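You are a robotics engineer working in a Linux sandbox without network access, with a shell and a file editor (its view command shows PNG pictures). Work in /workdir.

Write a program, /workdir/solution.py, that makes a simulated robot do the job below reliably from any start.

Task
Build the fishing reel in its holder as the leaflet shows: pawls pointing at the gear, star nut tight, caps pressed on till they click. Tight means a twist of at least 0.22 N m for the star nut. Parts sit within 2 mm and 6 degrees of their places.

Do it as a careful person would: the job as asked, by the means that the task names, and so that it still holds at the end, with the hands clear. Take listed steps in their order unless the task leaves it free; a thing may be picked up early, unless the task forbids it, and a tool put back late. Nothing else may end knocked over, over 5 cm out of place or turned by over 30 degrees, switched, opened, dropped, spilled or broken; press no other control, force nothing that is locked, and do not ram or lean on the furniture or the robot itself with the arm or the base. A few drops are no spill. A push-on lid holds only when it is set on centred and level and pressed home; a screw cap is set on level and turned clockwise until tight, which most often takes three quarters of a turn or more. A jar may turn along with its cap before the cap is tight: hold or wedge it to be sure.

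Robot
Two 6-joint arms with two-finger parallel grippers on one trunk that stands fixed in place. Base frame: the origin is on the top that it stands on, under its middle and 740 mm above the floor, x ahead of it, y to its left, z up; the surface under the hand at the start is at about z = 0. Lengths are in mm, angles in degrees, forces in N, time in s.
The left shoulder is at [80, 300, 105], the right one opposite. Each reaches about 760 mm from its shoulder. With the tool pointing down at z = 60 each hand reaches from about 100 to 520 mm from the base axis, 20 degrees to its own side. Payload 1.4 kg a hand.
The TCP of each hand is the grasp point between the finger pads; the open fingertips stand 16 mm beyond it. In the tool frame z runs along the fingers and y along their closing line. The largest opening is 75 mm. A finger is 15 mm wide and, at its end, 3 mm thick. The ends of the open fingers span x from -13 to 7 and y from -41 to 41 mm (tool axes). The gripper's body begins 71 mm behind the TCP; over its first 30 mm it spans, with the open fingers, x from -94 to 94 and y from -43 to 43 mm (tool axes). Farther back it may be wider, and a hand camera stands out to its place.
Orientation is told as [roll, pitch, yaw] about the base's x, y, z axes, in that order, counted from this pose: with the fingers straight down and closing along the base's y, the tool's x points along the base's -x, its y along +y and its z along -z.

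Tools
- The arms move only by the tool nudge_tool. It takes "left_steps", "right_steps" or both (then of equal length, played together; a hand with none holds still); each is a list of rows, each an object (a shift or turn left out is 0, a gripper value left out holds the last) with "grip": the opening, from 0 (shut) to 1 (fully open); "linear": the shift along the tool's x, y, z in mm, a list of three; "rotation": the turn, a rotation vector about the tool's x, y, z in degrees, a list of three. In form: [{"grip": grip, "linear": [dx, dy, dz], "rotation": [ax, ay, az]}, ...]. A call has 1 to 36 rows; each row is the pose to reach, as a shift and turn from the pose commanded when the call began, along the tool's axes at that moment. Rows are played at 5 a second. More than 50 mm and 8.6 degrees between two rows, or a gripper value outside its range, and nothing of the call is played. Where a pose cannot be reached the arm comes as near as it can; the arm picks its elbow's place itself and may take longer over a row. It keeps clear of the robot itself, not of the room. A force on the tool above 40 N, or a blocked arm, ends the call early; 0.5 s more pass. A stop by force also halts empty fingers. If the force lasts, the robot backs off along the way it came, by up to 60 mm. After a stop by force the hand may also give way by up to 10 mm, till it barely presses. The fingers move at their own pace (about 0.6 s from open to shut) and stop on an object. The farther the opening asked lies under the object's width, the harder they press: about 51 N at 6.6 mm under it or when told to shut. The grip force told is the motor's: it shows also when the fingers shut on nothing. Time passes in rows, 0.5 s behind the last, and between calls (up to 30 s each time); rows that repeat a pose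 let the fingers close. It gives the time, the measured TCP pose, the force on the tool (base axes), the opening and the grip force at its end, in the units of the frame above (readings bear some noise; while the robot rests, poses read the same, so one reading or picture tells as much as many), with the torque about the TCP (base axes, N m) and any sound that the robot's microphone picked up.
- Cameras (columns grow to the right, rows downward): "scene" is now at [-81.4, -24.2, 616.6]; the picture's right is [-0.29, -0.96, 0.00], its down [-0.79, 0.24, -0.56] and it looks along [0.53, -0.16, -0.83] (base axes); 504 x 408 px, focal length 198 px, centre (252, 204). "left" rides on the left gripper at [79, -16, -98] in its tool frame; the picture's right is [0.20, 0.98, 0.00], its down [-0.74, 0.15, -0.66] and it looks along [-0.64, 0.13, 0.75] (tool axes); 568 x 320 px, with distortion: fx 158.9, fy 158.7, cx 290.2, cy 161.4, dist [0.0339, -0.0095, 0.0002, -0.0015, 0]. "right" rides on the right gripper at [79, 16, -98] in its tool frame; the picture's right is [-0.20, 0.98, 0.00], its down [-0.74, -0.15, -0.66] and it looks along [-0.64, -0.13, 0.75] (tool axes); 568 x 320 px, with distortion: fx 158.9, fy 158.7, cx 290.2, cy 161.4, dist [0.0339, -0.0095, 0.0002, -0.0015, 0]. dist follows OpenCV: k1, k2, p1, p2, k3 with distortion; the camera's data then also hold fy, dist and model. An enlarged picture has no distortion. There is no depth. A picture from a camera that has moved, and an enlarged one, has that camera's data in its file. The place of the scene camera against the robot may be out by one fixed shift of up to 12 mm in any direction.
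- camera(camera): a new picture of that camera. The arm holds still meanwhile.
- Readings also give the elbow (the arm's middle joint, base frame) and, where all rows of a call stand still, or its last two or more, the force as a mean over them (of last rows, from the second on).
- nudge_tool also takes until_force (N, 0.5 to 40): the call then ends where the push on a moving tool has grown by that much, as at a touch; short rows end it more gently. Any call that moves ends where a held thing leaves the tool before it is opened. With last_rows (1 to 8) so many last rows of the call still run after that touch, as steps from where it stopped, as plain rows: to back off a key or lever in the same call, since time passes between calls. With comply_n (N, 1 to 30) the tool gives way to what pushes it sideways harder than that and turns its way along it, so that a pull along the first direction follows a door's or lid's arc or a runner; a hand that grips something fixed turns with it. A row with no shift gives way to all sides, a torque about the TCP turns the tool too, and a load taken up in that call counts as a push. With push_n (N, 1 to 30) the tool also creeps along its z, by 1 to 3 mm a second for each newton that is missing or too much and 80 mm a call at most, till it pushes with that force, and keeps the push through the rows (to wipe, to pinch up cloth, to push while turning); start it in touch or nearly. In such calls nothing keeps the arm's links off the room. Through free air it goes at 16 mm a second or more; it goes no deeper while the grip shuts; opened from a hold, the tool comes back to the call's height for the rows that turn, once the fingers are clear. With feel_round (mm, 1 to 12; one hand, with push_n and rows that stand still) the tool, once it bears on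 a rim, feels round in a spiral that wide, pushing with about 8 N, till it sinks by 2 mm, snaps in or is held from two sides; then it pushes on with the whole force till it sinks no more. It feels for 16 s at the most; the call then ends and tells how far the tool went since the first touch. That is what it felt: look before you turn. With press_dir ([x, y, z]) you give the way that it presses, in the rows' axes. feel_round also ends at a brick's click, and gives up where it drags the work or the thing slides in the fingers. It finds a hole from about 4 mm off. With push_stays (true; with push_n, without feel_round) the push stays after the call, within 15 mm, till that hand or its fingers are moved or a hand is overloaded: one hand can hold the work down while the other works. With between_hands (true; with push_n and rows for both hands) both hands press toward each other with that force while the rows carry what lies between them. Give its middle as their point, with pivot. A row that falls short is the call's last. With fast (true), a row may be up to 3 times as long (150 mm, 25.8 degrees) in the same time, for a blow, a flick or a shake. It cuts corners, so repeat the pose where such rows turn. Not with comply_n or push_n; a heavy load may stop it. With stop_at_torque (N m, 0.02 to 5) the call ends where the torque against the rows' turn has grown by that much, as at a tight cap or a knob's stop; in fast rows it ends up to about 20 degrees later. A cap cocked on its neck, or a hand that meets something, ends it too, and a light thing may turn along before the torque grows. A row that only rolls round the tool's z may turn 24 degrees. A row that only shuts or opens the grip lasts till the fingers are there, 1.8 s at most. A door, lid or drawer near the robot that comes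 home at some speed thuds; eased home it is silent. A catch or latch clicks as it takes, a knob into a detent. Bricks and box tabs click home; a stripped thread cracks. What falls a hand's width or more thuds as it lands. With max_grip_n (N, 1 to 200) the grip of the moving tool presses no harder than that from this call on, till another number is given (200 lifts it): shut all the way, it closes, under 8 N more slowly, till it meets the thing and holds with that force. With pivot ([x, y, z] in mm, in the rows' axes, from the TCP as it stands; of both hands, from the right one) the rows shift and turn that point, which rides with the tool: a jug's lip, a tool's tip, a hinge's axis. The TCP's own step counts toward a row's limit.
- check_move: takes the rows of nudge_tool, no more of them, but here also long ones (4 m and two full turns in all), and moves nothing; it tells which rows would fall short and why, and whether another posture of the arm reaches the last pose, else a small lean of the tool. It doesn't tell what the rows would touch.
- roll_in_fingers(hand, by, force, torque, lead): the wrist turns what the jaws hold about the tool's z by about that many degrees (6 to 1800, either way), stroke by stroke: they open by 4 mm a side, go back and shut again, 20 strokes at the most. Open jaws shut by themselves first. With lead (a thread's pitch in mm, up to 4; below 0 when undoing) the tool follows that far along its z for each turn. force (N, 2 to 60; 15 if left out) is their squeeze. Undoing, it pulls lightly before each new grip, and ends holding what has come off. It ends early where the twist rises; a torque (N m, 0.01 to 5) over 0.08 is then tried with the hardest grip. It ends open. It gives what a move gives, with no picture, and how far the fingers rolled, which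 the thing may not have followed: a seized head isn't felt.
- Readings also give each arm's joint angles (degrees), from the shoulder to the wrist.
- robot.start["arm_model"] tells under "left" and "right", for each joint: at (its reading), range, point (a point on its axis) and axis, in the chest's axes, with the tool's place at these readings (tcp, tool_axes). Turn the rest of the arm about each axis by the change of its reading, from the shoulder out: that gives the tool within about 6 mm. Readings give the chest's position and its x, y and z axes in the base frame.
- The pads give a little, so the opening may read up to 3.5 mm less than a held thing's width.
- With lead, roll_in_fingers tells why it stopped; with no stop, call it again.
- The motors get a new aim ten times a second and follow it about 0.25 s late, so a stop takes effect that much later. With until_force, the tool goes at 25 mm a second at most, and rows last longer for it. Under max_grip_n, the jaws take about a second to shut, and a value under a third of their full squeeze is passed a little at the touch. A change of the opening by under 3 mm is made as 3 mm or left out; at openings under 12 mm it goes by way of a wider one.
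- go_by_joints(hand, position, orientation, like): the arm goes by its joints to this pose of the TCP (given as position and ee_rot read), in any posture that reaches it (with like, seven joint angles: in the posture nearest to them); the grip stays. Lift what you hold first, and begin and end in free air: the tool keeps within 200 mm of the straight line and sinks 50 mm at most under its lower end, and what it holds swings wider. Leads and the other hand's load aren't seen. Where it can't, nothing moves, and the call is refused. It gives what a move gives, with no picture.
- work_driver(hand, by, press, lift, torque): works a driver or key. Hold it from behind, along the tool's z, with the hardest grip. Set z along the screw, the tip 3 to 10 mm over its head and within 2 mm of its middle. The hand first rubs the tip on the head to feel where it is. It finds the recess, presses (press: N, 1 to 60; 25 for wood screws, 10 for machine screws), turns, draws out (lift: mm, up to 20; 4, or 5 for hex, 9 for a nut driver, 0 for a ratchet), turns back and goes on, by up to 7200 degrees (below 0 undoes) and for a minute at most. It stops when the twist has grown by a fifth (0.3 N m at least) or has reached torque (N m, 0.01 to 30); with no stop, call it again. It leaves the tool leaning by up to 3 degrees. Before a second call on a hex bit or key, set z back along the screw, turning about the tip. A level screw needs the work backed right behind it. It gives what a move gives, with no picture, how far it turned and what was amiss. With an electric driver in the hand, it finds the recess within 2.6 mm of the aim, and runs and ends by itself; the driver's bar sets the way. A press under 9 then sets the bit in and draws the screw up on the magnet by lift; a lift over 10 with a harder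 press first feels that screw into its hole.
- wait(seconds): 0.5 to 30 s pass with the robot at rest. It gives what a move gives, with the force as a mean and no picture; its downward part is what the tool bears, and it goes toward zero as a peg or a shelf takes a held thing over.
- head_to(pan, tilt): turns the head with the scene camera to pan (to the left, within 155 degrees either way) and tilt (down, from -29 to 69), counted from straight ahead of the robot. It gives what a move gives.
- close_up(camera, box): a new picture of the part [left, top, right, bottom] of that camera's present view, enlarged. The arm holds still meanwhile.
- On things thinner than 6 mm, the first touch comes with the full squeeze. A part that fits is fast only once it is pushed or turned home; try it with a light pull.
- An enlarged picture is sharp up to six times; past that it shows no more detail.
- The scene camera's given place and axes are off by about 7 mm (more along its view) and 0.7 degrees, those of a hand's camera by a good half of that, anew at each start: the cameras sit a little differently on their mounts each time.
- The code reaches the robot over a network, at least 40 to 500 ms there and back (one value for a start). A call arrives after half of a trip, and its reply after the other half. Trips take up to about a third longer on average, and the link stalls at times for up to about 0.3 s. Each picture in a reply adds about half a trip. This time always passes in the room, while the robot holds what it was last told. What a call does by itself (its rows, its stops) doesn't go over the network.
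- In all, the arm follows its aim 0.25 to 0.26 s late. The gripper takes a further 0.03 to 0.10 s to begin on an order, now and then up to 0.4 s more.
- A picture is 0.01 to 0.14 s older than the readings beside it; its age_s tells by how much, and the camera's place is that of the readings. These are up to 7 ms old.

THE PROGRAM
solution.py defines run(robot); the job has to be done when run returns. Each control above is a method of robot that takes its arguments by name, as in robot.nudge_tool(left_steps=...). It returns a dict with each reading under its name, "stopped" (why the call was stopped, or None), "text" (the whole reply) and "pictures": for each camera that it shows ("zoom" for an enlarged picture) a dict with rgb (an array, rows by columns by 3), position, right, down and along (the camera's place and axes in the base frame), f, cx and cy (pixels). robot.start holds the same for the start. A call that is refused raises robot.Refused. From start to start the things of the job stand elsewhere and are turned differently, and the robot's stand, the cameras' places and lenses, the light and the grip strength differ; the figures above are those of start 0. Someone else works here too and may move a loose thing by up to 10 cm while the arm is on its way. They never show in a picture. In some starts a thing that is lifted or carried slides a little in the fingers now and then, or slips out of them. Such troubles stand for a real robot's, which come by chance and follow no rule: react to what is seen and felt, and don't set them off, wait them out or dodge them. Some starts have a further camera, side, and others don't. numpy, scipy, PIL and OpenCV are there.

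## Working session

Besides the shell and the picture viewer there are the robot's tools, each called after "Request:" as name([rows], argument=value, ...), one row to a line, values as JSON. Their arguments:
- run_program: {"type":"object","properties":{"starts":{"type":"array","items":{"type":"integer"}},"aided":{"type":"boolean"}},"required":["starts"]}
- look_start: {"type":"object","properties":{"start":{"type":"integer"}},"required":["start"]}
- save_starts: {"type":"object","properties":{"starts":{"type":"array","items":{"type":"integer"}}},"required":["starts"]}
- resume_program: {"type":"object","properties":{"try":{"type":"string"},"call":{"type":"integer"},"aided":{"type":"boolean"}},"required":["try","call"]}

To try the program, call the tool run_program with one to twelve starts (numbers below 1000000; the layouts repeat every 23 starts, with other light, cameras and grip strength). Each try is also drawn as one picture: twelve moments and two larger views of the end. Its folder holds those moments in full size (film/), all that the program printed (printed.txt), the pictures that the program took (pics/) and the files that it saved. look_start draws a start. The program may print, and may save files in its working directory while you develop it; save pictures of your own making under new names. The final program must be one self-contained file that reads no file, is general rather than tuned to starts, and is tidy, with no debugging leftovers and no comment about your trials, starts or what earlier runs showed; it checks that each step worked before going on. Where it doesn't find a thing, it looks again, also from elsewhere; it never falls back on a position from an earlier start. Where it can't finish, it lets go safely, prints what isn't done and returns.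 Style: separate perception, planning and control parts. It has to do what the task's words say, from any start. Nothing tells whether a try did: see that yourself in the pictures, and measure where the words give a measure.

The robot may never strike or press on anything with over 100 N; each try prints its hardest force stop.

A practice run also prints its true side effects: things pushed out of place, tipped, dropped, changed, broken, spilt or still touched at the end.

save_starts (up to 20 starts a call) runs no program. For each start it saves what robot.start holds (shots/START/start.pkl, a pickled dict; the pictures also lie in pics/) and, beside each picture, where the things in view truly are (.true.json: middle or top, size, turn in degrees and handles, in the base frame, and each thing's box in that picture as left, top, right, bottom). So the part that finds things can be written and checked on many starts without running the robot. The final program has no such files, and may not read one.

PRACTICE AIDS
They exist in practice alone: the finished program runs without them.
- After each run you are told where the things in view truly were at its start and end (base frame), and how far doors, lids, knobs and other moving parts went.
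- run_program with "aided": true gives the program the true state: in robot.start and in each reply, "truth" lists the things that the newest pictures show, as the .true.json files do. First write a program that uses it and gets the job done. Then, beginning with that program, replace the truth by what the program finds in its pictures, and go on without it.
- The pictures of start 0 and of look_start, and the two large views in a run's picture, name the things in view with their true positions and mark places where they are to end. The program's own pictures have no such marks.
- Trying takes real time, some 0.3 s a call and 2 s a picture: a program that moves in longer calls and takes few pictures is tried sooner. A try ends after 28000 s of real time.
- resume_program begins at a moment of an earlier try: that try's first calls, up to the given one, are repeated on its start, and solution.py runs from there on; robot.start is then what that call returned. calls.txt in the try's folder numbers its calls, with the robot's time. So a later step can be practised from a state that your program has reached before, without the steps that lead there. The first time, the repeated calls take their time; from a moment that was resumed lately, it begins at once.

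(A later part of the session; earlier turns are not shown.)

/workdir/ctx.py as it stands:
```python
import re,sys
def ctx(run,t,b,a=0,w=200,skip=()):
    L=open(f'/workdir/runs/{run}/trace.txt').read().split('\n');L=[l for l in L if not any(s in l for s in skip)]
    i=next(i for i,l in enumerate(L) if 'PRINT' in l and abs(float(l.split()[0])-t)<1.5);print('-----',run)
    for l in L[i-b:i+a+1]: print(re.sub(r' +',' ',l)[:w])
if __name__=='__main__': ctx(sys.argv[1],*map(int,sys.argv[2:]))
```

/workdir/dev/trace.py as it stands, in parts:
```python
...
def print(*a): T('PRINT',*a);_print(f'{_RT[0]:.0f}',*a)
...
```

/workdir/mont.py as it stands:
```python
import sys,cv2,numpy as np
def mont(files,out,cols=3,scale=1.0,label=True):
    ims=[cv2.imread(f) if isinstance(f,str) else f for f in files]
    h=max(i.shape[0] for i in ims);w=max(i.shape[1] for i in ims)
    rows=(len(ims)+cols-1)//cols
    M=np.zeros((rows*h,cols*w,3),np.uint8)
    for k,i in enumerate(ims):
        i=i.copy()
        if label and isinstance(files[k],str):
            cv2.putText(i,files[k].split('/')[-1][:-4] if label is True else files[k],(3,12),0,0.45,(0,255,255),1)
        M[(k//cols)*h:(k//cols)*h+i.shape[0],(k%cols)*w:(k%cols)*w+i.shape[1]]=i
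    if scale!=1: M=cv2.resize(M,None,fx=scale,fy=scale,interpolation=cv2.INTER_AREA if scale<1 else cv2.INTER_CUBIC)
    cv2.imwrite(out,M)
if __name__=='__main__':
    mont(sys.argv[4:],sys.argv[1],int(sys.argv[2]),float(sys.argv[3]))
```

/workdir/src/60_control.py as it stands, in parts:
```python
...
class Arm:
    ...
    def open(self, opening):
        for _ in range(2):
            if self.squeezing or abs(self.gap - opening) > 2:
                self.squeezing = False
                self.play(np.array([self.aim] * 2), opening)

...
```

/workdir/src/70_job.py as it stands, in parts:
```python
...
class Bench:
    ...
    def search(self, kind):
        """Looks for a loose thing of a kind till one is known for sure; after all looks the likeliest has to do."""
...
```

View /workdir/v/a.png

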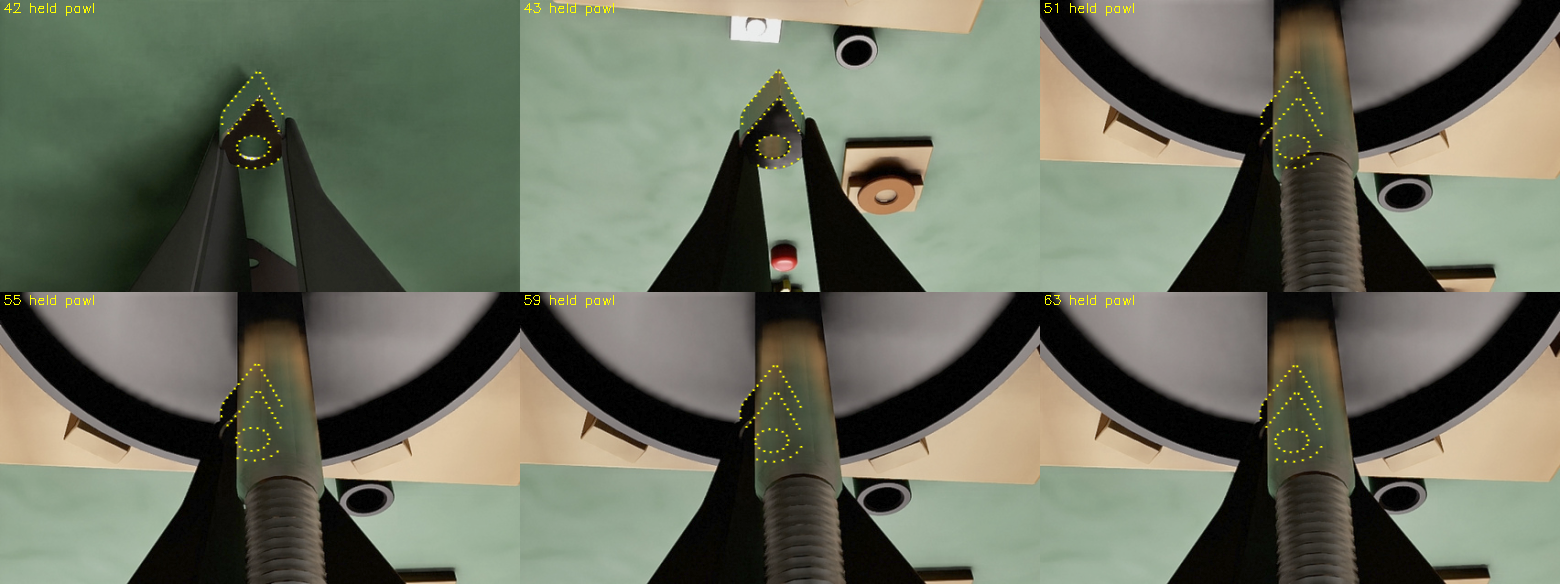

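```bash
cd /workdir && grep -n "TRUTH0" runs/046_start182/trace.txt | cut -c1-300; cp v/a.png v/b.png; cat lab.py | head -60; sed -n 1,135p src/25_parts.py
```

```text
1:   0.0 TRUTH0 {'name': 'reel back plate', 'centre': [190.0, -12.0, 49.0], 'size': [120.0, 162.0, 98.0], 'yaw': -47.0, 'tilt': 0, 'foot_top_z': [0.0, 98.0]}
2:   0.0 TRUTH0 {'name': 'check pawl', 'centre': [136.0, 157.0, 5.0], 'size': [22.0, 15.0, 9.0], 'yaw': -41.0, 'tilt': 0, 'foot_top_z': [0.0, 9.0]}
3:   0.0 TRUTH0 {'name': 'ratchet gear', 'centre': [418.0, 165.0, 5.0], 'size': [37.0, 37.0, 9.0], 'yaw': 37.0, 'tilt': 0, 'foot_top_z': [0.0, 9.0]}
4:   0.0 TRUTH0 {'name': 'ball bearing', 'centre': [428.0, -100.0, 4.0], 'size': [24.0, 24.0, 8.0], 'yaw': 149.0, 'tilt': 0, 'foot_top_z': [0.0, 8.0]}
5:   0.0 TRUTH0 {'name': 'line spool', 'centre': [241.0, -692.0, 29.0], 'size': [108.0, 108.0, 57.0], 'yaw': -100.0, 'tilt': 0, 'foot_top_z': [0.0, 57.0]}
6:   0.0 TRUTH0 {'name': 'cork washer', 'centre': [369.0, -374.0, 17.0], 'size': [34.0, 34.0, 3.0], 'yaw': -84.0, 'tilt': 0, 'foot_top_z': [15.0, 18.0]}
7:   0.0 TRUTH0 {'name': 'pressure plate', 'centre': [436.0, -233.0, 4.0], 'size': [34.0, 34.0, 8.0], 'yaw': -35.0, 'tilt': 0, 'foot_top_z': [0.0, 8.0]}
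8:   0.0 TRUTH0 {'name': 'spacer sleeve', 'centre': [332.0, -278.0, 6.0], 'size': [20.0, 20.0, 12.0], 'yaw': 47.0, 'tilt': 0, 'foot_top_z': [0.0, 12.0]}
9:   0.0 TRUTH0 {'name': 'reel handle', 'centre': [483.0, -543.0, 13.0], 'size': [18.0, 18.0, 25.0], 'yaw': 64.0, 'tilt': 0, 'foot_top_z': [0.0, 25.0]}
10:   0.0 TRUTH0 {'name': 'line guard', 'centre': [353.0, 301.0, 21.0], 'size': [50.0, 14.0, 41.0], 'yaw': 119.0, 'tilt': 0, 'foot_top_z': [0.0, 41.0]}
11:   0.0 TRUTH0 {'name': 'star nut', 'centre': [317.0, -513.0, 6.0], 'size': [44.0, 38.0, 11.0], 'yaw': -169.0, 'tilt': 0, 'foot_top_z': [0.0, 11.0]}
12:   0.0 TRUTH0 {'name': 'spindle cap', 'centre': [318.0, -458.0, 7.0], 'size': [19.0, 19.0, 13.0], 'yaw': -2.0, 'tilt': 0, 'foot_top_z': [0.0, 13.0]}
13:   0.0 TRUTH0 {'name': 'handle cap', 'centre': [329.0, 136.0, 7.0], 'size': [16.0, 16.0, 13.0], 'yaw': -18.0, 'tilt': 0, 'foot_top_z': [0.0, 13.0]}
17:   0.0 TRUTH0 {'name': 'washer rest', 'centre': [369.0, -374.0, 8.0], 'size': [60.0, 50.0, 15.0], 'yaw': -84.0, 'tilt': 0, 'foot_top_z': [0.0, 15.0]}
193: 238.6 TRUTH0 {'name': 'sea line box', 'centre': [650.0, 250.0, 55.0], 'size': [220.0, 110.0, 110.0], 'yaw': -82.0, 'tilt': 0, 'foot_top_z': [0.0, 110.0]}
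220: 259.0 TRUTH0 {'name': 'leaflet', 'centre': [625.0, -141.0, 133.0], 'size': [420.0, 193.0, 265.0], 'yaw': -92.0, 'tilt': 0, 'foot_top_z': [0.0, 265.0]}
483: 555.9 TRUTH0 {'name': 'reel grease box', 'centre': [660.0, -600.0, 30.0], 'size': [140.0, 70.0, 60.0], 'yaw': -92.0, 'tilt': 0, 'foot_top_z': [0.0, 60.0]}
import glob,pickle,sys,time,json,os
for _f in sorted(glob.glob('/workdir/src/*.py')):
    if _f.split('/')[-1][:2]<os.environ.get('UPTO','99'): exec(compile(open(_f).read(),_f,'exec'))
from mont import mont
np.set_printoptions(precision=2,suppress=True,linewidth=160)
def draw(view,shape,pose,others=(),gain=1.0,up=1,im=None,col=(0,255,255),spacing=5):
    if im is None:
        im=(255*(view.rgb[:,:,::-1]/255.)**(1/gain)).astype('u1').copy()
        if up!=1: im=cv2.resize(im,None,fx=up,fy=up,interpolation=cv2.INTER_CUBIC)
    for u,v in view.outline(shape,pose,spacing,others)[1]:
        cv2.circle(im,(int(((u+.5)*up-.5)*16),int(((v+.5)*up-.5)*16)),8,col,-1,cv2.LINE_AA,4)
    return im
def tagged(run):
    L=pickle.load(open(run+'/log.pkl','rb'));out=[]
    for e in L:
        if e[0]=='go': rd=e[-1];side=e[1]
        if e[0]=='tag': out.append(dict(name=e[1],P=e[2],rd=rd,side=side,pics=[],run=run))
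        if e[0]=='pic' and e[2] is not None and out: out[-1]['pics'].append(e[-1]['pictures']['zoom'])
    return out
def toolpose(r,s):
    e=r[s+'_ee_rot'];return Pose(r[s+'_position'],rot_z(e[2])@rot_y(e[1])@rot_x(e[0])@TOOL_DOWN)
def undist(p,z=2):
    K=np.array([[p['f'],0,p['cx']-.5],[0,p['fy'],p['cy']-.5],[0,0,1]]);K2=np.array([[p['f']*z,0,283.5],[0,p['f']*z,119.5],[0,0,1]])
    m=cv2.initUndistortRectifyMap(K,np.array(p['dist'],float),None,K2,(568,320),cv2.CV_32FC1)
    return dict(p,rgb=cv2.remap(p['rgb'],*m,cv2.INTER_CUBIC),f=p['f']*z,cx=284,cy=120)
NAMES={'reel back plate':'plate','check pawl':'pawl','ratchet gear':'gear','ball bearing':'bearing','line spool':'spool','cork washer':'washer','pressure plate':'pplate','spacer sleeve':'sleeve','reel handle':'handle','line guard':'guard','star nut':'star','spindle cap':'scap','handle cap':'hcap'}
def truth(s):
    th={}
    for f in glob.glob(f'/workdir/shots/{s}/pics/*.true.json'):
        for t in json.load(open(f))['things']: th[(t['name'],tuple(t['centre']))]=t
    return list(th.values())
def unpack(e):
    rgb=cv2.imdecode(e['png'],1)[:,:,::-1].copy()
    return View(rgb,e['f'],e['centre'],Pose(*e['pose']),(),cv2.imdecode(e['filled'],0)>0)
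def loadlog(run): return pickle.load(open(run+'/log.pkl','rb'))
try: KINDS={'reel back plate':PLATE,'check pawl':PAWL,'ratchet gear':GEAR,'ball bearing':BEARING,'line spool':SPOOL,'cork washer':WASHER,'pressure plate':PRESSURE_PLATE,'spacer sleeve':SLEEVE,'reel handle':HANDLE,'line guard':GUARD,'star nut':NUT,'spindle cap':SPINDLE_CAP,'handle cap':HANDLE_CAP,'washer rest':REST}
except NameError: pass
def detect_all(v):
    F=Finder(v);res=[]
    for k,r in((HOLDER,85),(PLATE,60),(SPOOL,54)):
        g=F.large(k,(300,0),700,r)
        if g and g.merit>0.25: F.explain(k.shape,g.pose,4);res.append(g)
    return res+F.small()
def true_view(v,T,res=None,tol=60):
    from scipy.optimize import least_squares
    res=res or detect_all(v);A=[];B=[]
    for g in res:
        if g.merit<.45 or g.kind in(HOLDER,PLATE,PAWL): continue
        kk=REST if g.kind is REST_WITH_WASHER else g.kind
        c=[np.array(t['centre']) for t in T if KINDS.get(t['name']) is kk]
        if not c: continue
        c=min(c,key=lambda c:norm(flat(c-g.pose.p)));z=kk.shape.height*.75
        if norm(flat(c-g.pose.p))<tol: A.append(v.project(g.pose.p+z*UP));B.append(flat(c)+z*UP)
    A=np.array(A);B=np.array(B)
    def mv(x):
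        w=copy.copy(v);w.pose=v.pose.turned(rotation(x[3:])).shifted(x[:3]);return w
    r=least_squares(lambda x:np.r_[(mv(x).project(B)-A).ravel()/.7,x/[10,10,10,2,2,2]],np.zeros(6),loss='soft_l1')
    return mv(r.x),r.x,np.abs(r.fun[:-6]).mean()*.7,len(A)
def topview(v,x0,x1,y0,y1,z=0,k=2,grid=20):
    G=np.dstack(np.meshgrid(np.arange(x0,x1,1/k),np.arange(y1,y0,-1/k),[z]));im=cv2.remap(v.rgb[:,:,::-1],v.project(G).astype('f4'),None,cv2.INTER_CUBIC)

# ======================================================================================================
# The things of the job, and the hand
# ======================================================================================================

SPINDLE_TOP = 98.0
PAWL_PIN, PAWL_PIN_TOP = 35.0, 16.7
GUARD_PINS, GUARD_PIN_TOP = -68.2, 19.7
HANDLE_PIN, HANDLE_PIN_TOP = 41.2, 57.0
HOLDER_TOP = 18.0
REST_TOP = 15.0
FINGERTIP = 16.0
LEAFLET_TOP = 57.0


def pin(radius, chamfer, z0, z1, at):
    return Lathe([(radius, z0), (radius, z1 - chamfer), (radius - chamfer, z1)],
                 rings=[(radius - chamfer, z1, 1.5), (radius, z1 - chamfer, 0.4)], at=at, weight=1.8)


def bush(radius, height, bevel, bore, mouth, foot=1.0, printed=()):
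    """A plain ring with a bevelled rim and a countersunk bore; foot tells how well its lower edge shows."""
    wall = [(radius, 0), (radius, height - bevel), (radius - bevel, height)]
    hole = [(bore, 0), (bore, height - mouth + bore), (mouth, height)]
    rings = [(radius, 0, foot)] + [(r, z, 1.0) for r, z in wall[1:] + hole[1:]] + [(r, height, 1.5) for r in printed]
    return Shape([Lathe(wall, hole, rings)])


def guide_block(axes, inner, outer, sides, top_inner):
    def level(start, z):
        return [axes @ [r, w, z] for r, w in ((start, sides[0]), (outer, sides[0]), (outer, sides[1]), (start, sides[1]))]
    return [Block(level(inner, HOLDER_TOP), level(inner, 24), show="sides bottom"),
            Block(level(inner, 24), level(top_inner, 30), show="top sides")]


def holder_shape():
    solids = [Block.box(-80, 80, -85, 95, 0, HOLDER_TOP)]
    solids += [Block.box(80 * s, 100 * s, -7, 17, 0, 4, weight=0.3) for s in (-1, 1)]
    for direction in (35, 145, 215, 325):
        solids += guide_block(rot_z(direction), 61.3, 72, (-8, 8), 65)
    for sign in (-1, 1):
        solids += guide_block(np.diag([sign, 1, 1]), 8.7, 20, (65.5, 76.2), 12)
    return Shape(solids)


def plate_shape():
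    dish = Lathe([(60, 0), (60, 15.2)], [(56.65, 5.5), (56.65, 15.2)],
                 [(60, 0, 1), (60, 15.2, 1), (56.65, 15.2, 0.6), (56.65, 5.5, 0.3)])
    spindle = Lathe([(6, 5.5), (6, 72.7), (5, 72.7), (5, 97), (4, SPINDLE_TOP)], weight=1.5,
                    rings=[(9.05, 6.8, 1), (5, 72.7, 0.7), (5, 97, 0.5), (4, SPINDLE_TOP, 1.5)])
    pins = [pin(3.0, 1.0, 5.5, PAWL_PIN_TOP, (s * PAWL_PIN, 0)) for s in (-1, 1)]
    pins += [pin(3.45, 1.35, 4.6, GUARD_PIN_TOP, (s * 18, GUARD_PINS)) for s in (-1, 1)]
    lug, stem = Block.box(-25.7, 25.7, -76.9, -54, 0, 4.6), Block.box(-7, 7, 58, 81, 0, 12.2)
    return Shape([dish, spindle, lug, stem, Bar(-34, 34, 81, 84.6, 0, 15, 1.6, 0.7)] + pins)


def spool_shape():
    body = Lathe([(54, 0), (54, 3), (46, 3), (46, 20.5), (54, 20.5), (54, 23.65), (17.9, 23.65), (17.9, 36)],
                 [(6.4, 0), (6.4, 27.7), (12.5, 27.7), (12.5, 34.8), (13.7, 36)],
                 [(54, 0, 1), (54, 23.65, 1), (17.9, 23.65, 0.5), (17.6, 36, 1.5), (13.7, 36, 1.5),
                  (12.5, 27.7, 0.7), (6.4, 27.7, 1)])
    pins = [pin(3.95, 1.3, 23.65, HANDLE_PIN_TOP, (s * HANDLE_PIN, 0)) for s in (-1, 1)]
    dots = [Lathe([], at=38.24 * heading(a), rings=[(4.85, 23.65, 0.7)]) for a in (45, 90, 135, 225, 270, 315)]
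    return Shape([body] + pins + dots, Shape(pins + dots))


def guard_shape():
    legs = [Lathe([(7, 0), (7, 15.6), (4.45, 20.5), (4.45, 32.4)], [(4.8, 0), (3.7, 1.1), (3.7, 15)],
                  [(7, 0, 0.5), (7, 15.6, 1), (3.7, 1.1, 1.5)], (s * 18, 0)) for s in (-1, 1)]
    return Shape([Bar(-22.8, 22.8, -5.9, 5.9, 32.3, 41, 1.65, 1.5)] + legs)


def pawl_shape():
    def teardrop(radius, z):
        start = math.degrees(math.acos(radius / 15.2))
        return [(15.2, 0, z)] + [radius * heading(a) + z * UP for a in np.linspace(start, 360 - start, 15)]
    return Shape([Block(teardrop(7.3, 0), teardrop(7.3, 9), show="top"), Lines(teardrop(7.5, 0), True, 0.4),
                  Lathe([], rings=[(3.83, 9, 1), (3.27, 8.4, 0.6)])])


def gear_shape():
    teeth = np.array([(16.85 if k % 2 else 19.25) * heading(11.25 * k) for k in range(32)])
    return Shape([Lines(teeth + 8.3 * UP, True), Lines(teeth, True, 0.6),
                  Lathe([(16.85, 0), (16.85, 8.3)], [(6.2, 0), (6.2, 8.3)], weight=0),
                  Lathe([(10, 8.3), (10, 9)], [(6.2, 8.3), (6.5, 9)], [(6.5, 9, 1.5), (6.15, 8.5, 1), (10, 9, 0.2)])])


def nut_shape():
    arm = np.array([(9, -4.4, 0), (20.3, -2.35, 0), (22, 0, 0), (20.3, 2.35, 0), (9, 4.4, 0)])
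    hub = Lathe([(10.7, 0), (10.7, 11)], [(5.5, 0), (5.5, 11)], [(5.5, 11, 2), (10.7, 11, 0.4), (10.7, 0, 0.5)])
    return Shape([hub] + [Block.prism((arm @ rot_z(60 * k).T)[:, :2], 1.5, 10.5, show="top bottom") for k in range(6)])


def washer_shape(z=0.0):
    rings = [(17, z + 3, 1), (17, z, 0.5), (6.6, z + 3, 1.5), (6.6, z, 0.7)]
    return Shape([Lathe([(17, z), (17, z + 3)], [(6.6, z), (6.6, z + 3)], rings)])


def cap_shape(radius, bore):
    rings = [(radius, 0, 1), (bore + 1.1, 0, 0.7), (bore, 1.1, 1.5)]
    return Shape([Lathe([(radius, 0), (radius, 13)], [(bore + 1.1, 0), (bore, 1.1), (bore, 8)], rings, rounded=radius / 2)])


def rest_shape():
    return Shape([Block.box(-30, 30, -25, 25, 0, 5), Block.box(-6.8, 6.8, -25, 25, 5, REST_TOP)])


def finger_solids(gap):
    """Both fingers in the tool's frame: wedges with a flat side toward the camera."""
    levels = [(FINGERTIP, -6.2, 6.4, 2.5), (-12.2, -26.2, 7.2, 7.05), (-25, -38, 7.35, 12.3), (-37, -58, 7.5, 17.2),
              (-50, -94, 7.7, 22.5), (-58, -94, 7.8, 25.5)]
    solids = []
    for sign in (-1, 1):
        rings = [[(x, sign * (gap / 2 + y), z) for x, y in ((far, 0), (near, 0), (near, thick), (far, thick))]
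                 for z, far, near, thick in levels]
        solids += [Block(a, b, weight=0) for a, b in zip(rings, rings[1:])]
        solids += [Lines([ring[2] for ring in rings[4::-1]] + [rings[0][1]] + [ring[0] for ring in rings[:3]])]
    return solids


@functools.lru_cache(maxsize=64)
def hand_shape(gap):
    rack, body = (max(least, gap / 2 + 26) for least in (36.0, 43.0))
    return Shape(finger_solids(gap) + [Block.box(-95, 9, -rack, rack, -71, -61, weight=0),
                                       Block.box(-95, 9, -body, body, -104, -71, weight=0)])


def lens_of(sign):
    return 84, -17 * sign, -103


@functools.lru_cache(maxsize=2)
def camera_shape(sign):
    lens = lens_of(sign)
    return Shape([Capsule((-10, 0, -114), lens, 8), Capsule(lens, lens, 21), Capsule((-44, 0, -110), (-44, 0, -140), 30)])
```

```bash
cd /workdir && grep -l "slipped" runs/*/printed.txt | tr '\n' ' '; echo; ls -d runs/* | wc -l; python3 ctx.py 046_start161 799 52 22 170 | grep -v "TEXT stops"
```

```text
runs/025_start24/printed.txt runs/025_start3/printed.txt runs/027_start17/printed.txt runs/027_start2/printed.txt runs/030_start18/printed.txt runs/030_start3/printed.txt runs/032_start50/printed.txt runs/032_start61/printed.txt runs/038_start69/printed.txt runs/038_start71/printed.txt runs/038_start76/printed.txt runs/038_start89/printed.txt runs/041_start101/printed.txt runs/041_start103/printed.txt runs/041_start95/printed.txt runs/041_start99/printed.txt runs/042_start129/printed.txt runs/042_start136/printed.txt runs/043_start138/printed.txt runs/043_start156/printed.txt 
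194
----- 046_start161
 740.0 TRUTH pressure plate (402.0, -209.0, 122.0) 128.00
 741.1 slide [ 0.2 0.7 -0.6] miss [ 1. -0.4 1.1] 0.40 F [-1.7 -0.8 -1.7] load z 119.05
 741.1 TRUTH pressure plate (401.0, -209.0, 121.0) 127.00 tilt 1
 742.2 slide [-0.9 0.4 -1. ] miss [ 0.3 0.7 -0.6] 0.10 F [ 0.2 -0.5 0.7] load z 117.39
 742.2 TRUTH pressure plate (401.0, -209.0, 119.0) 127.00 tilt 1
 743.2 slide [-0.3 -0.7 0.6] miss [ 0.5 -0.8 -1.6] 0.20 F [2.7 0.7 0.2] load z 116.39
 743.2 TRUTH pressure plate (401.0, -209.0, 112.0) 127.00
 744.9 slide [-0.5 0.8 -7.4] miss [0.1 0.5 0.2] 0.30 F [ 0.8 -0.5 1.1] load z 109.16
 744.9 TRUTH pressure plate (401.0, -208.0, 104.0) 127.00 tilt 1
 746.4 slide [-0.1 -0.4 -5.2] miss [ 0.2 0.2 -2.9] 0.30 F [-0.5 -0.1 -0.7] load z 101.05
 746.4 TRUTH ratchet gear (400.0, -209.0, 30.0) -45.00
 746.4 TRUTH pressure plate (401.0, -208.0, 94.0) 127.00 tilt 1
 747.8 slide [-0.3 -0.2 -9. ] miss [ 0.1 -0.2 -0.6] 0.20 F [ 2.1 -0.1 0. ] load z 91.50
 747.8 TRUTH pressure plate (400.0, -209.0, 86.0) 127.00 tilt 1
 749.3 slide [-0.1 0.2 -9. ] miss [-0.8 -0.4 0. ] 0.10 F [1.4 0.5 0. ] load z 82.52
 749.3 TRUTH pressure plate (400.0, -209.0, 79.0) 127.00
 750.9 slide [ 0.8 0.5 -7.5] miss [-1. 0.4 1. ] 0.20 F [ 0.2 -0.4 1.9] load z 76.04
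 752.6 slide [ 1. -0.4 -6. ] miss [-0.7 -0.7 5.8] 0.20 F [1.3 0.1 7. ] load z 75.84
 754.2 slide [ 0.7 0.8 -6. ] miss [-1.1 0.4 5.6] 0.40 F [ 0.6 0.4 10.9] load z 75.41 push 3.00
 755.9 slide [ 1.2 -0.4 -6. ] miss [-0.8 -0.4 5.9] 0.40 F [ 0.2 -0.8 10.4] load z 75.31 push 3.00
 760.1 slide [ 0. 0. 43.9] miss [-0.4 0.3 -0.6] 0.10 F [-3. -0.4 -1.3] tip z 120.22
 760.1 follow #244 holder ok 0.71 298 tool [-0.1 0.6 0.2] [0. 0. 0.] thing [ 0. -0.] -0.10
 760.1 follow #245 back plate ok 0.64 513 tool [ 0. 0. -0.] [ 0. -0. 0.] thing [-0.1 -0.2] -0.20
 760.1 follow #246 back plate ok 0.65 749 tool [-0. 0. -0.1] [-0. -0. 0.] thing [0.3 0. ] -0.10
 760.1 MEASURE #247 pressure plate 0.77 293 [0.2 0.2 0.3] 0.00 0.50 rival 0.16
 760.1 ==== FIT 9 sleeve call 658 cpu 117
 760.1 plan sleeve None
 763.0 travel right [[272, -242, 137], [627, -320, 176]]
 768.1 follow #248 sleeve ok 0.75 150 tool [-0.7 0.3 -1.4] [0. 0.3 0. ] thing [ 4.1 -2.6] 0.00
 768.1 follow #249 handle ok 0.69 202 tool [-0.5 0.4 -1.1] [0. 0.2 0.1] thing [ 8.4 -5.6] -0.00
 768.1 round #250 ['sleeve 0.65 [ 821.2 -330.5]', 'handle 0.61 [ 764.2 -287.5]'] err [ -0.3 0.2 -0.3 -1.5 0.6 -1.3 -11.3 1.4 2.2]
 769.6 plan sleeve None
 769.6 DRAG sleeve r 761 ('lean', 72, 'q', array([ -3, 83, 25, 0, -11, 70]), 'style', (3, 66), 'len', 45)
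 771.3 travel right [[809, -332, 42]]
 775.3 follow #251 sleeve ok 0.75 285 tool [ 1.7 1. -2.3] [0.1 0.2 0.1] thing [-3.7 -0.9] -0.00
 777.0 slide [ -6.9 -2.1 -14.2] miss [-0.9 -1.2 -4.2] 0.20 F [ 4.8 -0.6 -0.6] tip z 11.69
 778.1 slide [0.9 1.2 4.2] miss [1.3 1.7 3.1] 0.50 F [-3.3 0.4 0. ] tip z 18.02
 778.1 follow #252 sleeve ok 0.76 259 tool [-0.2 -1.3 1. ] [-0. -0.1 -0.1] thing [0.3 2.8] 0.00
 780.0 slide [ -0.8 2.5 -10.9] miss [0.4 1.4 2. ] 0.30 F [-6.2 0.4 0.8] tip z 10.24
 781.1 slide [-0.3 -1.4 -1.9] miss [ 0.2 -0.5 2.4] 0.30 F [-3.4 0.1 1.2] tip z 10.64
 781.1 TRUTH spacer sleeve (818.0, -328.0, 6.0) -21.00
 782.5 slide [-0.1 0.4 -9.3] miss [-0.2 0.1 -2.2] 0.70 F [-1.7 0.6 2.6] tip z 0.18 push 3.00
 782.5 TRUTH spacer sleeve (801.0, -326.0, 10.0) -65.00 tilt 90
 782.5 TRUTH spindle cap (685.0, -346.0, 7.0) 50.00
 785.4 slide [-43.5 11. 2. ] miss [-2.1 -3.4 -7.6] 1.60 F [ 4.3 -0.7 2.1] tip z -5.16 push 3.00
 787.1 slide [ 0. 0. 20.] miss [ 0. 1.4 -4. ] 0.50 F [ 1.2 0.6 -0.4] tip z 10.86
 787.1 follow #253 sleeve ok 0.40 117 tool [-0.9 0.1 -2.9] [-0. 0.5 0. ] thing [ 27.4 -20.7] 0.20
 787.1 DRAG sleeve r 760 ('lean', 72, 'q', array([ 0, 80, 31, 0, -25, 75]), 'style', (0, 66), 'len', 45)
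 787.1 travel right [[289, -309, 142], [804, -340, 42]]
 799.0 follow #254 sleeve FAIL 0.26 259 tool [0. 0. 0.] [0. 0. 0.] thing [0. 0.] 0.00
 799.0 follow #255 sleeve FAIL ASTRAY 0.26 252 tool [0. 0. 0.] [0. 0. 0.] thing [0. 0.] 0.00
 799.0 follow #256 sleeve FAIL 0.26 259 tool [0. 0. 0.] [0. 0. 0.] thing [0. 0.] 0.00
 799.0 PRINT Once more: the sleeve isn't where it was
 799.0 plan sleeve None
 801.0 travel right [[629, -331, 175]]
 805.3 follow #257 sleeve FAIL 0.23 166 tool [0. 0. 0.] [0. 0. 0.] thing [0. 0.] 0.00
 805.3 follow #258 handle ok 0.73 211 tool [1.7 0.2 2.4] [ 0.1 -0.5 0. ] thing [-0.4 -0.1] 0.00
 805.3 round #259 ['handle 0.61 [ 763.8 -287.6]'] err [-0.3 0.2 -0.3 -1.4 0.7 -1.2 -9.4 1.1 1.5]
 805.3 PRINT Once more: the sleeve isn't where it was
 805.3 travel right [[629, -331, 170]]
 807.4 follow #260 spindle cap ok 0.96 29 tool [1.1 0.2 0.7] [-0.1 -0.1 0.2] thing [-4. -0.7] 0.00
 807.4 follow #261 handle ok 0.65 112 tool [ 0.2 -0.6 -0.9] [-0.1 0.1 -0.1] thing [1.3 1.8] 0.00
 807.4 round #262 ['spindle cap 0.68 [ 688.7 -346.5]', 'handle 0.61 [ 765.1 -285.8]', 'tipped sleeve 90 0.73 [ 814.8 -327.4]'] err [-0.3 0.3 -0.3 -1.5 0.6 -1.4 -8.5 1.1 1
 807.4 plan tipped sleeve 90 None
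 807.4 travel right [[624, -320, 179]]
 809.8 follow #263 tipped sleeve 90 ok 0.74 96 tool [0.2 0. 0.9] [-0.3 -0.3 0.1] thing [-6.4 1.4] 1.10
 809.8 follow #264 handle ok 0.67 196 tool [-0.1 -0.2 -0.5] [-0. 0.1 0. ] thing [2.5 0.8] -0.00
 809.8 round #265 ['tipped sleeve 90 0.73 [ 808.5 -326. ]', 'handle 0.61 [ 767.6 -285. ]'] err [-0.3 0.2 -0.3 -1.8 0.6 -1.7 -9.2 1.3 0.6]
 811.5 plan tipped sleeve 90 None
 811.5 STAND_UP tipped sleeve 90
 811.5 DRAG tipped sleeve 90 r 748 ('lean', 70, 'q', array([ -2, 78, 35, -2, -10, 95]), 'style', (14.588627671750157, 90), 'len', 45)
 811.5 DRAG blocker of tipped sleeve 90 spindle cap
 813.5 travel right [[653, -343, 81]]
 815.6 follow #266 spindle cap ok 0.89 48 tool [0.1 0.8 0.4] [ 0.1 0.1 -0.1] thing [-0.5 -2.1] 0.00
 815.6 follow #267 washer rest ok 0.69 144 tool [-0.1 0.4 0.1] [ 0.1 0. -0.1] thing [-0.1 -2.4] -0.40
```

```bash
cd /workdir && grep -E "PRINT|round|LIE|PICK|STAND|STOOD|SET_DOWN|TRUTH check|tipped|DRAG" runs/046_start182/trace.txt | awk '$1>220 && $1<1100' | sed -E 's/\[ +/[/g; s/ +/ /g; s/err \[.*//' | grep -v "round #[0-9]* \[\]" | grep -E "pawl|PRINT|STOOD|SET" | cut -c1-190 | head -70; sed -n 160,226p src/25_parts.py
```

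```text
 238.6 round #83 ['handle cap 0.70 [328.8 136.3]', 'pawl 0.63 [348.7 197.4]', 'gear 0.52 [418.4 166. ]'] 
 242.5 LIE #84 pawl -> pawl 0.61 [347.7 194.1 -2.8] 35 slant 21
 244.8 PICK left pawl [347.7 194.1 0. ] r 306 way 31 lean 10 spare 6.00
 257.6 TRUTH check pawl (353.0, 198.0, 15.0) 34.00
 259.0 SET_DOWN left [280. 70. 0.]
 259.0 TRUTH check pawl (353.0, 198.0, 16.0) 34.00
 259.0 TRUTH check pawl (288.0, 69.0, 21.0) -45.00
 264.9 TRUTH check pawl (286.0, 69.0, 9.0) -45.00
 266.5 TRUTH check pawl (287.0, 70.0, 5.0) -45.00 tilt 1
 269.9 TRUTH check pawl (287.0, 70.0, 5.0) -45.00
 289.2 round #91 ['pawl 0.63 [281.9 74.6]', 'handle cap 0.75 [327.1 139.8]'] 
 293.9 LIE #92 pawl -> pawl 0.73 [280.2 75.6 -2.2] -44 slant 20
 296.2 PICK right pawl [280.2 75.6 0. ] r 435 way 100 lean 3 spare 6.00
 305.5 TRUTH check pawl (288.0, 69.0, 5.0) -45.00
 306.9 TRUTH check pawl (287.0, 69.0, 13.0) -45.00
 308.3 TRUTH check pawl (201.0, -190.0, 98.0) -164.00 tilt 2
 317.2 TRUTH check pawl (292.0, -211.0, 137.0) 89.00 tilt 2
 322.4 TRUTH check pawl (287.0, -211.0, 128.0) 89.00 tilt 2
 324.5 TRUTH check pawl (285.0, -211.0, 48.0) 90.00 tilt 2
 326.7 TRUTH check pawl (286.0, -212.0, 44.0) 89.00 tilt 2
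 328.4 TRUTH check pawl (289.0, -204.0, 30.0) 116.00 tilt 90
 328.4 TRUTH check pawl (287.0, -214.0, 43.0) 88.00 tilt 1
 330.1 TRUTH check pawl (289.0, -204.0, 30.0) 115.00 tilt 90
 330.1 TRUTH check pawl (287.0, -213.0, 43.0) 88.00 tilt 1
 331.8 TRUTH check pawl (289.0, -203.0, 30.0) 115.00 tilt 90
 331.8 TRUTH check pawl (287.0, -213.0, 43.0) 87.00 tilt 1
 334.8 TRUTH check pawl (287.0, -214.0, 42.0) 88.00 tilt 1
 336.6 TRUTH check pawl (289.0, -202.0, 30.0) 115.00 tilt 90
 336.6 TRUTH check pawl (285.0, -212.0, 42.0) 88.00 tilt 2
 337.6 TRUTH check pawl (285.0, -211.0, 42.0) 89.00 tilt 2
 339.3 TRUTH check pawl (289.0, -202.0, 30.0) 116.00 tilt 90
 339.3 TRUTH check pawl (289.0, -201.0, 30.0) 117.00 tilt 90
 339.3 TRUTH check pawl (285.0, -211.0, 42.0) 90.00 tilt 2
 344.0 TRUTH check pawl (289.0, -202.0, 30.0) 117.00 tilt 90
 344.0 TRUTH check pawl (286.0, -212.0, 42.0) 90.00 tilt 5
 345.8 TRUTH check pawl (285.0, -211.0, 42.0) 90.00 tilt 5
 346.8 TRUTH check pawl (289.0, -201.0, 30.0) 119.00 tilt 90
 346.8 TRUTH check pawl (286.0, -211.0, 42.0) 92.00 tilt 4
 348.5 TRUTH check pawl (291.0, -198.0, 30.0) 120.00 tilt 90
 348.5 TRUTH check pawl (288.0, -209.0, 42.0) 93.00 tilt 5
 350.1 TRUTH check pawl (288.0, -209.0, 42.0) 93.00 tilt 4
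 355.0 TRUTH check pawl (288.0, -210.0, 42.0) 93.00 tilt 5
 356.0 TRUTH check pawl (288.0, -211.0, 42.0) 93.00 tilt 5
 357.7 TRUTH check pawl (291.0, -198.0, 30.0) 119.00 tilt 87
 359.4 TRUTH check pawl (288.0, -211.0, 42.0) 94.00 tilt 5
 361.4 TRUTH check pawl (289.0, -211.0, 42.0) 94.00 tilt 5
 364.2 TRUTH check pawl (287.0, -212.0, 42.0) 93.00 tilt 4
 365.2 TRUTH check pawl (291.0, -198.0, 31.0) 117.00 tilt 81
 365.2 TRUTH check pawl (291.0, -197.0, 30.0) 121.00 tilt 90
 366.9 TRUTH check pawl (289.0, -211.0, 42.0) 93.00 tilt 5
 371.6 TRUTH check pawl (289.0, -211.0, 42.0) 94.00 tilt 6
 373.5 TRUTH check pawl (287.0, -212.0, 42.0) 94.00 tilt 6
 374.5 TRUTH check pawl (290.0, -198.0, 31.0) 118.00 tilt 80
 374.5 TRUTH check pawl (286.0, -214.0, 39.0) 94.00 tilt 5
 376.1 TRUTH check pawl (284.0, -212.0, 40.0) 95.00 tilt 5
 377.8 TRUTH check pawl (288.0, -214.0, 40.0) 95.00 tilt 5
 378.9 TRUTH check pawl (285.0, -212.0, 38.0) 95.00 tilt 5
 379.9 TRUTH check pawl (291.0, -197.0, 30.0) 122.00 tilt 90
 379.9 TRUTH check pawl (286.0, -212.0, 39.0) 95.00 tilt 5
 380.9 TRUTH check pawl (292.0, -197.0, 30.0) 129.00 tilt 90
 380.9 TRUTH check pawl (285.0, -212.0, 29.0) 96.00 tilt 4
 385.3 TRUTH check pawl (292.0, -197.0, 30.0) 130.00 tilt 90
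 385.3 TRUTH check pawl (285.0, -211.0, 29.0) 96.00
 389.5 TRUTH check pawl (294.0, -195.0, 30.0) 148.00 tilt 90
 405.0 TRUTH check pawl (295.0, -195.0, 30.0) 148.00 tilt 90
 405.0 TRUTH check pawl (286.0, -211.0, 29.0) 92.00
 406.4 TRUTH check pawl (286.0, -211.0, 29.0) 85.00
 432.9 TRUTH check pawl (295.0, -195.0, 30.0) 150.00 tilt 90
 433.9 TRUTH check pawl (295.0, -195.0, 30.0) 151.00 tilt 90
 434.9 TRUTH check pawl (295.0, -194.0, 30.0) 156.00 tilt 90
FEET = feet_shape()
MAST = Shape([Capsule((0, 0, 105), (-160, 0, 560), 20)] + [Capsule((60, y, 30), (60, y, 105), 42) for y in (-300, 300)])
OVER_FEET = Shape([Block.box(25, 95, y - 100, y + 100, -55, 55) for y in (-300, 300)])  # the robot keeps its hands out of it
HEAD = Shape([Capsule((-125, -22, 665), (-125, 22, 665), 40), Capsule((-163, 0, 545), (-163, 0, 690), 20)])


class Kind:
    """A kind of thing. It looks the same after a turn by its period (0: it is round)."""

    def __init__(self, name, shape, paint, period=0.0, count=1, weight=0.0):
        self.name, self.shape, self.paint = name, shape, paint
        self.period, self.count, self.weight = period, count, weight
        self.upright = self

    def yaws(self, step):
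        return np.arange(0, self.period, self.period / math.ceil(self.period / step)) if self.period else [0.0]


class Tipped(Kind):
    """A kind as it is on the table when it is turned about its axis and then tipped toward x by an angle.

    The origin is under the place on its axis where it is best taken.
    """

    def __init__(self, kind, angle, period=360.0, turn=0.0, place=None, shape=None):
        shape, axes = shape or kind.shape, rot_y(angle) @ rot_z(turn)
        corners = shape.corners @ axes.T
        origin = (place or shape.height / 2) * axes[0, 2], (corners[:, 1].min() + corners[:, 1].max()) / 2, corners[:, 2].min()
        self.inner = Pose(-np.array(origin), axes)
        super().__init__("tipped " + kind.name, Shape([Placed(shape, self.inner)]), kind.paint, period)
        self.upright, self.angle, self.turn, self.place = kind, angle, turn, place

    def raised_by(self, angle):
        return Tipped(self.upright, self.angle - angle, 360.0, self.turn, self.place)


LEAFLET = Kind("leaflet", leaflet_shape(), "paper", 360)
HOLDER = Kind("holder", holder_shape(), "wood", 360)
PLATE = Kind("back plate", plate_shape(), "black", 360, weight=3.0)
PAWL = Kind("pawl", pawl_shape(), "steel", 360, 2)
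GEAR = Kind("gear", gear_shape(), "brass", 22.5)
BEARING = Kind("bearing", bush(12, 8, 0.6, 6.5, 7.5, 0.4, (8.1, 10.33)), "sealed", count=2)
SPOOL = Kind("spool", spool_shape(), "red", 180, weight=1.5)
REST = Kind("washer rest", rest_shape(), "wood", 180)
WASHER = Kind("cork washer", washer_shape(), "wood")
REST_WITH_WASHER = Kind("cork washer on its rest", Shape(REST.shape.solids + washer_shape(REST_TOP).solids), "wood", 180)
PRESSURE_PLATE = Kind("pressure plate", bush(17.15, 8, 0.5, 6.4, 7.4, 0.4), "steel")
SLEEVE = Kind("sleeve", bush(10, 12, 0.45, 6.4, 7.4), "black")
NUT = Kind("star nut", nut_shape(), "brass", 60)
SPINDLE_CAP = Kind("spindle cap", cap_shape(9.5, 5.1), "red")
HANDLE = Kind("handle", bush(9, 25, 0.4, 4.35, 5.65), "ivory", count=2)
HANDLE_CAP = Kind("handle cap", cap_shape(8, 4.2), "blue", count=2)
GUARD = Kind("line guard", guard_shape(), "steel", 180)
LARGE_KINDS = {HOLDER: 85, PLATE: 60, SPOOL: 54}
SMALL_KINDS = (PAWL, GEAR, BEARING, REST_WITH_WASHER, PRESSURE_PLATE, SLEEVE, NUT, SPINDLE_CAP, HANDLE, HANDLE_CAP, GUARD)
LYING_PAWL = Tipped(PAWL, 90, 180, turn=180, shape=bush(7.4, 9, 0.3, 3.27, 3.83))
LYING_GUARD, UPENDED_GUARD = Tipped(GUARD, 92, turn=90, place=36.6), Tipped(GUARD, 180, 180, turn=90, place=8.0)
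LYING_ROUNDS = (*(Tipped(kind, 90, 180) for kind in (BEARING, SLEEVE, HANDLE)), Tipped(SPINDLE_CAP, 90), Tipped(HANDLE_CAP, 90))
UPENDED_CAPS = Tipped(SPINDLE_CAP, 180, 0), Tipped(HANDLE_CAP, 180, 0)
FALLEN_KINDS = (WASHER, LYING_GUARD, UPENDED_GUARD, LYING_PAWL, *LYING_ROUNDS, *UPENDED_CAPS)
SHELVES = {HOLDER: HOLDER_TOP, PLATE: 5.5, SPOOL: 23.65}


def lies_of(kind):
    """All the ways that a part may stand or lie."""
    return [kind.upright] + [other for other in FALLEN_KINDS if other.upright is kind.upright is not other]
```

```bash
cd /workdir && cat > m22.py <<'E'
import glob,re,collections
TOP={0:30,1:34.7,2:34.7,12:93,13:93,14:93,15:93,16:37.7}
tot=collections.Counter();
for f in sorted(glob.glob('runs/04[12346]_start*/trace.txt')):
    k=None;last=None;fails=[];name=''
    def flush():
        if k is not None:
            tot[name]+=1
            if fails: print(f[5:-10],k,name,fails)
    for l in open(f):
        m=re.search(r'==== FIT (\d+) (.*) call',l)
        if m:
            flush();k=int(m[1]);name=m[2];fails=[];last=None;continue
        m=re.search(r'slide \[([^\]]*)\] miss \[([^\]]*)\].*load z ([-\d.]+)',l)
        if m and k is not None:
            d=[float(x) for x in m[1].split()];ms=[float(x) for x in m[2].split()];z=float(m[3]);top=TOP.get(k,116)
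            if last and last[0]<-4 and d[2]>1.5 and -4<top-last[1]<12 and abs(z-ms[2]-top-4)<1: fails.append(round(top-last[1],1))
            last=(d[2],z)
    flush()
print(tot)
E
python3 m22.py
```

```text
041_start145 11 spindle cap [1.3]
041_start145 15 handle cap [-1.8]
041_start92 1 pawl [-1.5]
041_start92 11 spindle cap [0.2, -1.1]
041_start97 11 spindle cap [0.6]
041_start99 1 pawl [-1.2]
041_start99 10 star nut [3.4, 2.7, 3.4, 3.2]
042_start121 9 sleeve [3.5]
042_start121 11 spindle cap [-0.5, 0.0, 3.4, -0.3, 0.4, 1.1]
042_start126 11 spindle cap [-0.6, 0.1, 1.0, -0.4, 1.1, 0.6]
042_start127 2 pawl [-1.2]
042_start127 11 spindle cap [1.5]
042_start132 12 handle [-1.2]
042_start137 11 spindle cap [1.4]
043_start141 2 pawl [0.1, -0.6, 1.0, -0.8, 0.6, 0.9]
043_start143 2 pawl [-1.3, -0.8, -1.2, -0.2, -0.7, -0.6]
043_start148 2 pawl [-0.8]
043_start154 11 spindle cap [1.8, 2.0, 1.9, 3.1, 2.4, 1.6, 1.6]
043_start156 2 pawl [-0.4, 0.9]
043_start168 11 spindle cap [2.8, 1.3]
046_start163 15 handle cap [-1.7]
046_start165 6 bearing [-1.3]
046_start165 11 spindle cap [1.2]
046_start170 11 spindle cap [1.0]
046_start176 10 star nut [-1.9]
046_start182 1 pawl [3.3, -2.3, -2.4, -2.0, -1.8]
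046_start183 6 bearing [-1.0]
Counter({'pawl': 174, 'bearing': 86, 'handle': 80, 'handle cap': 80, 'back plate': 45, 'gear': 43, 'spool': 43, 'cork washer': 42, 'pressure plate': 41, 'sleeve': 41, 'star nut': 40, 'spindle cap': 40, 'line guard': 40})
```

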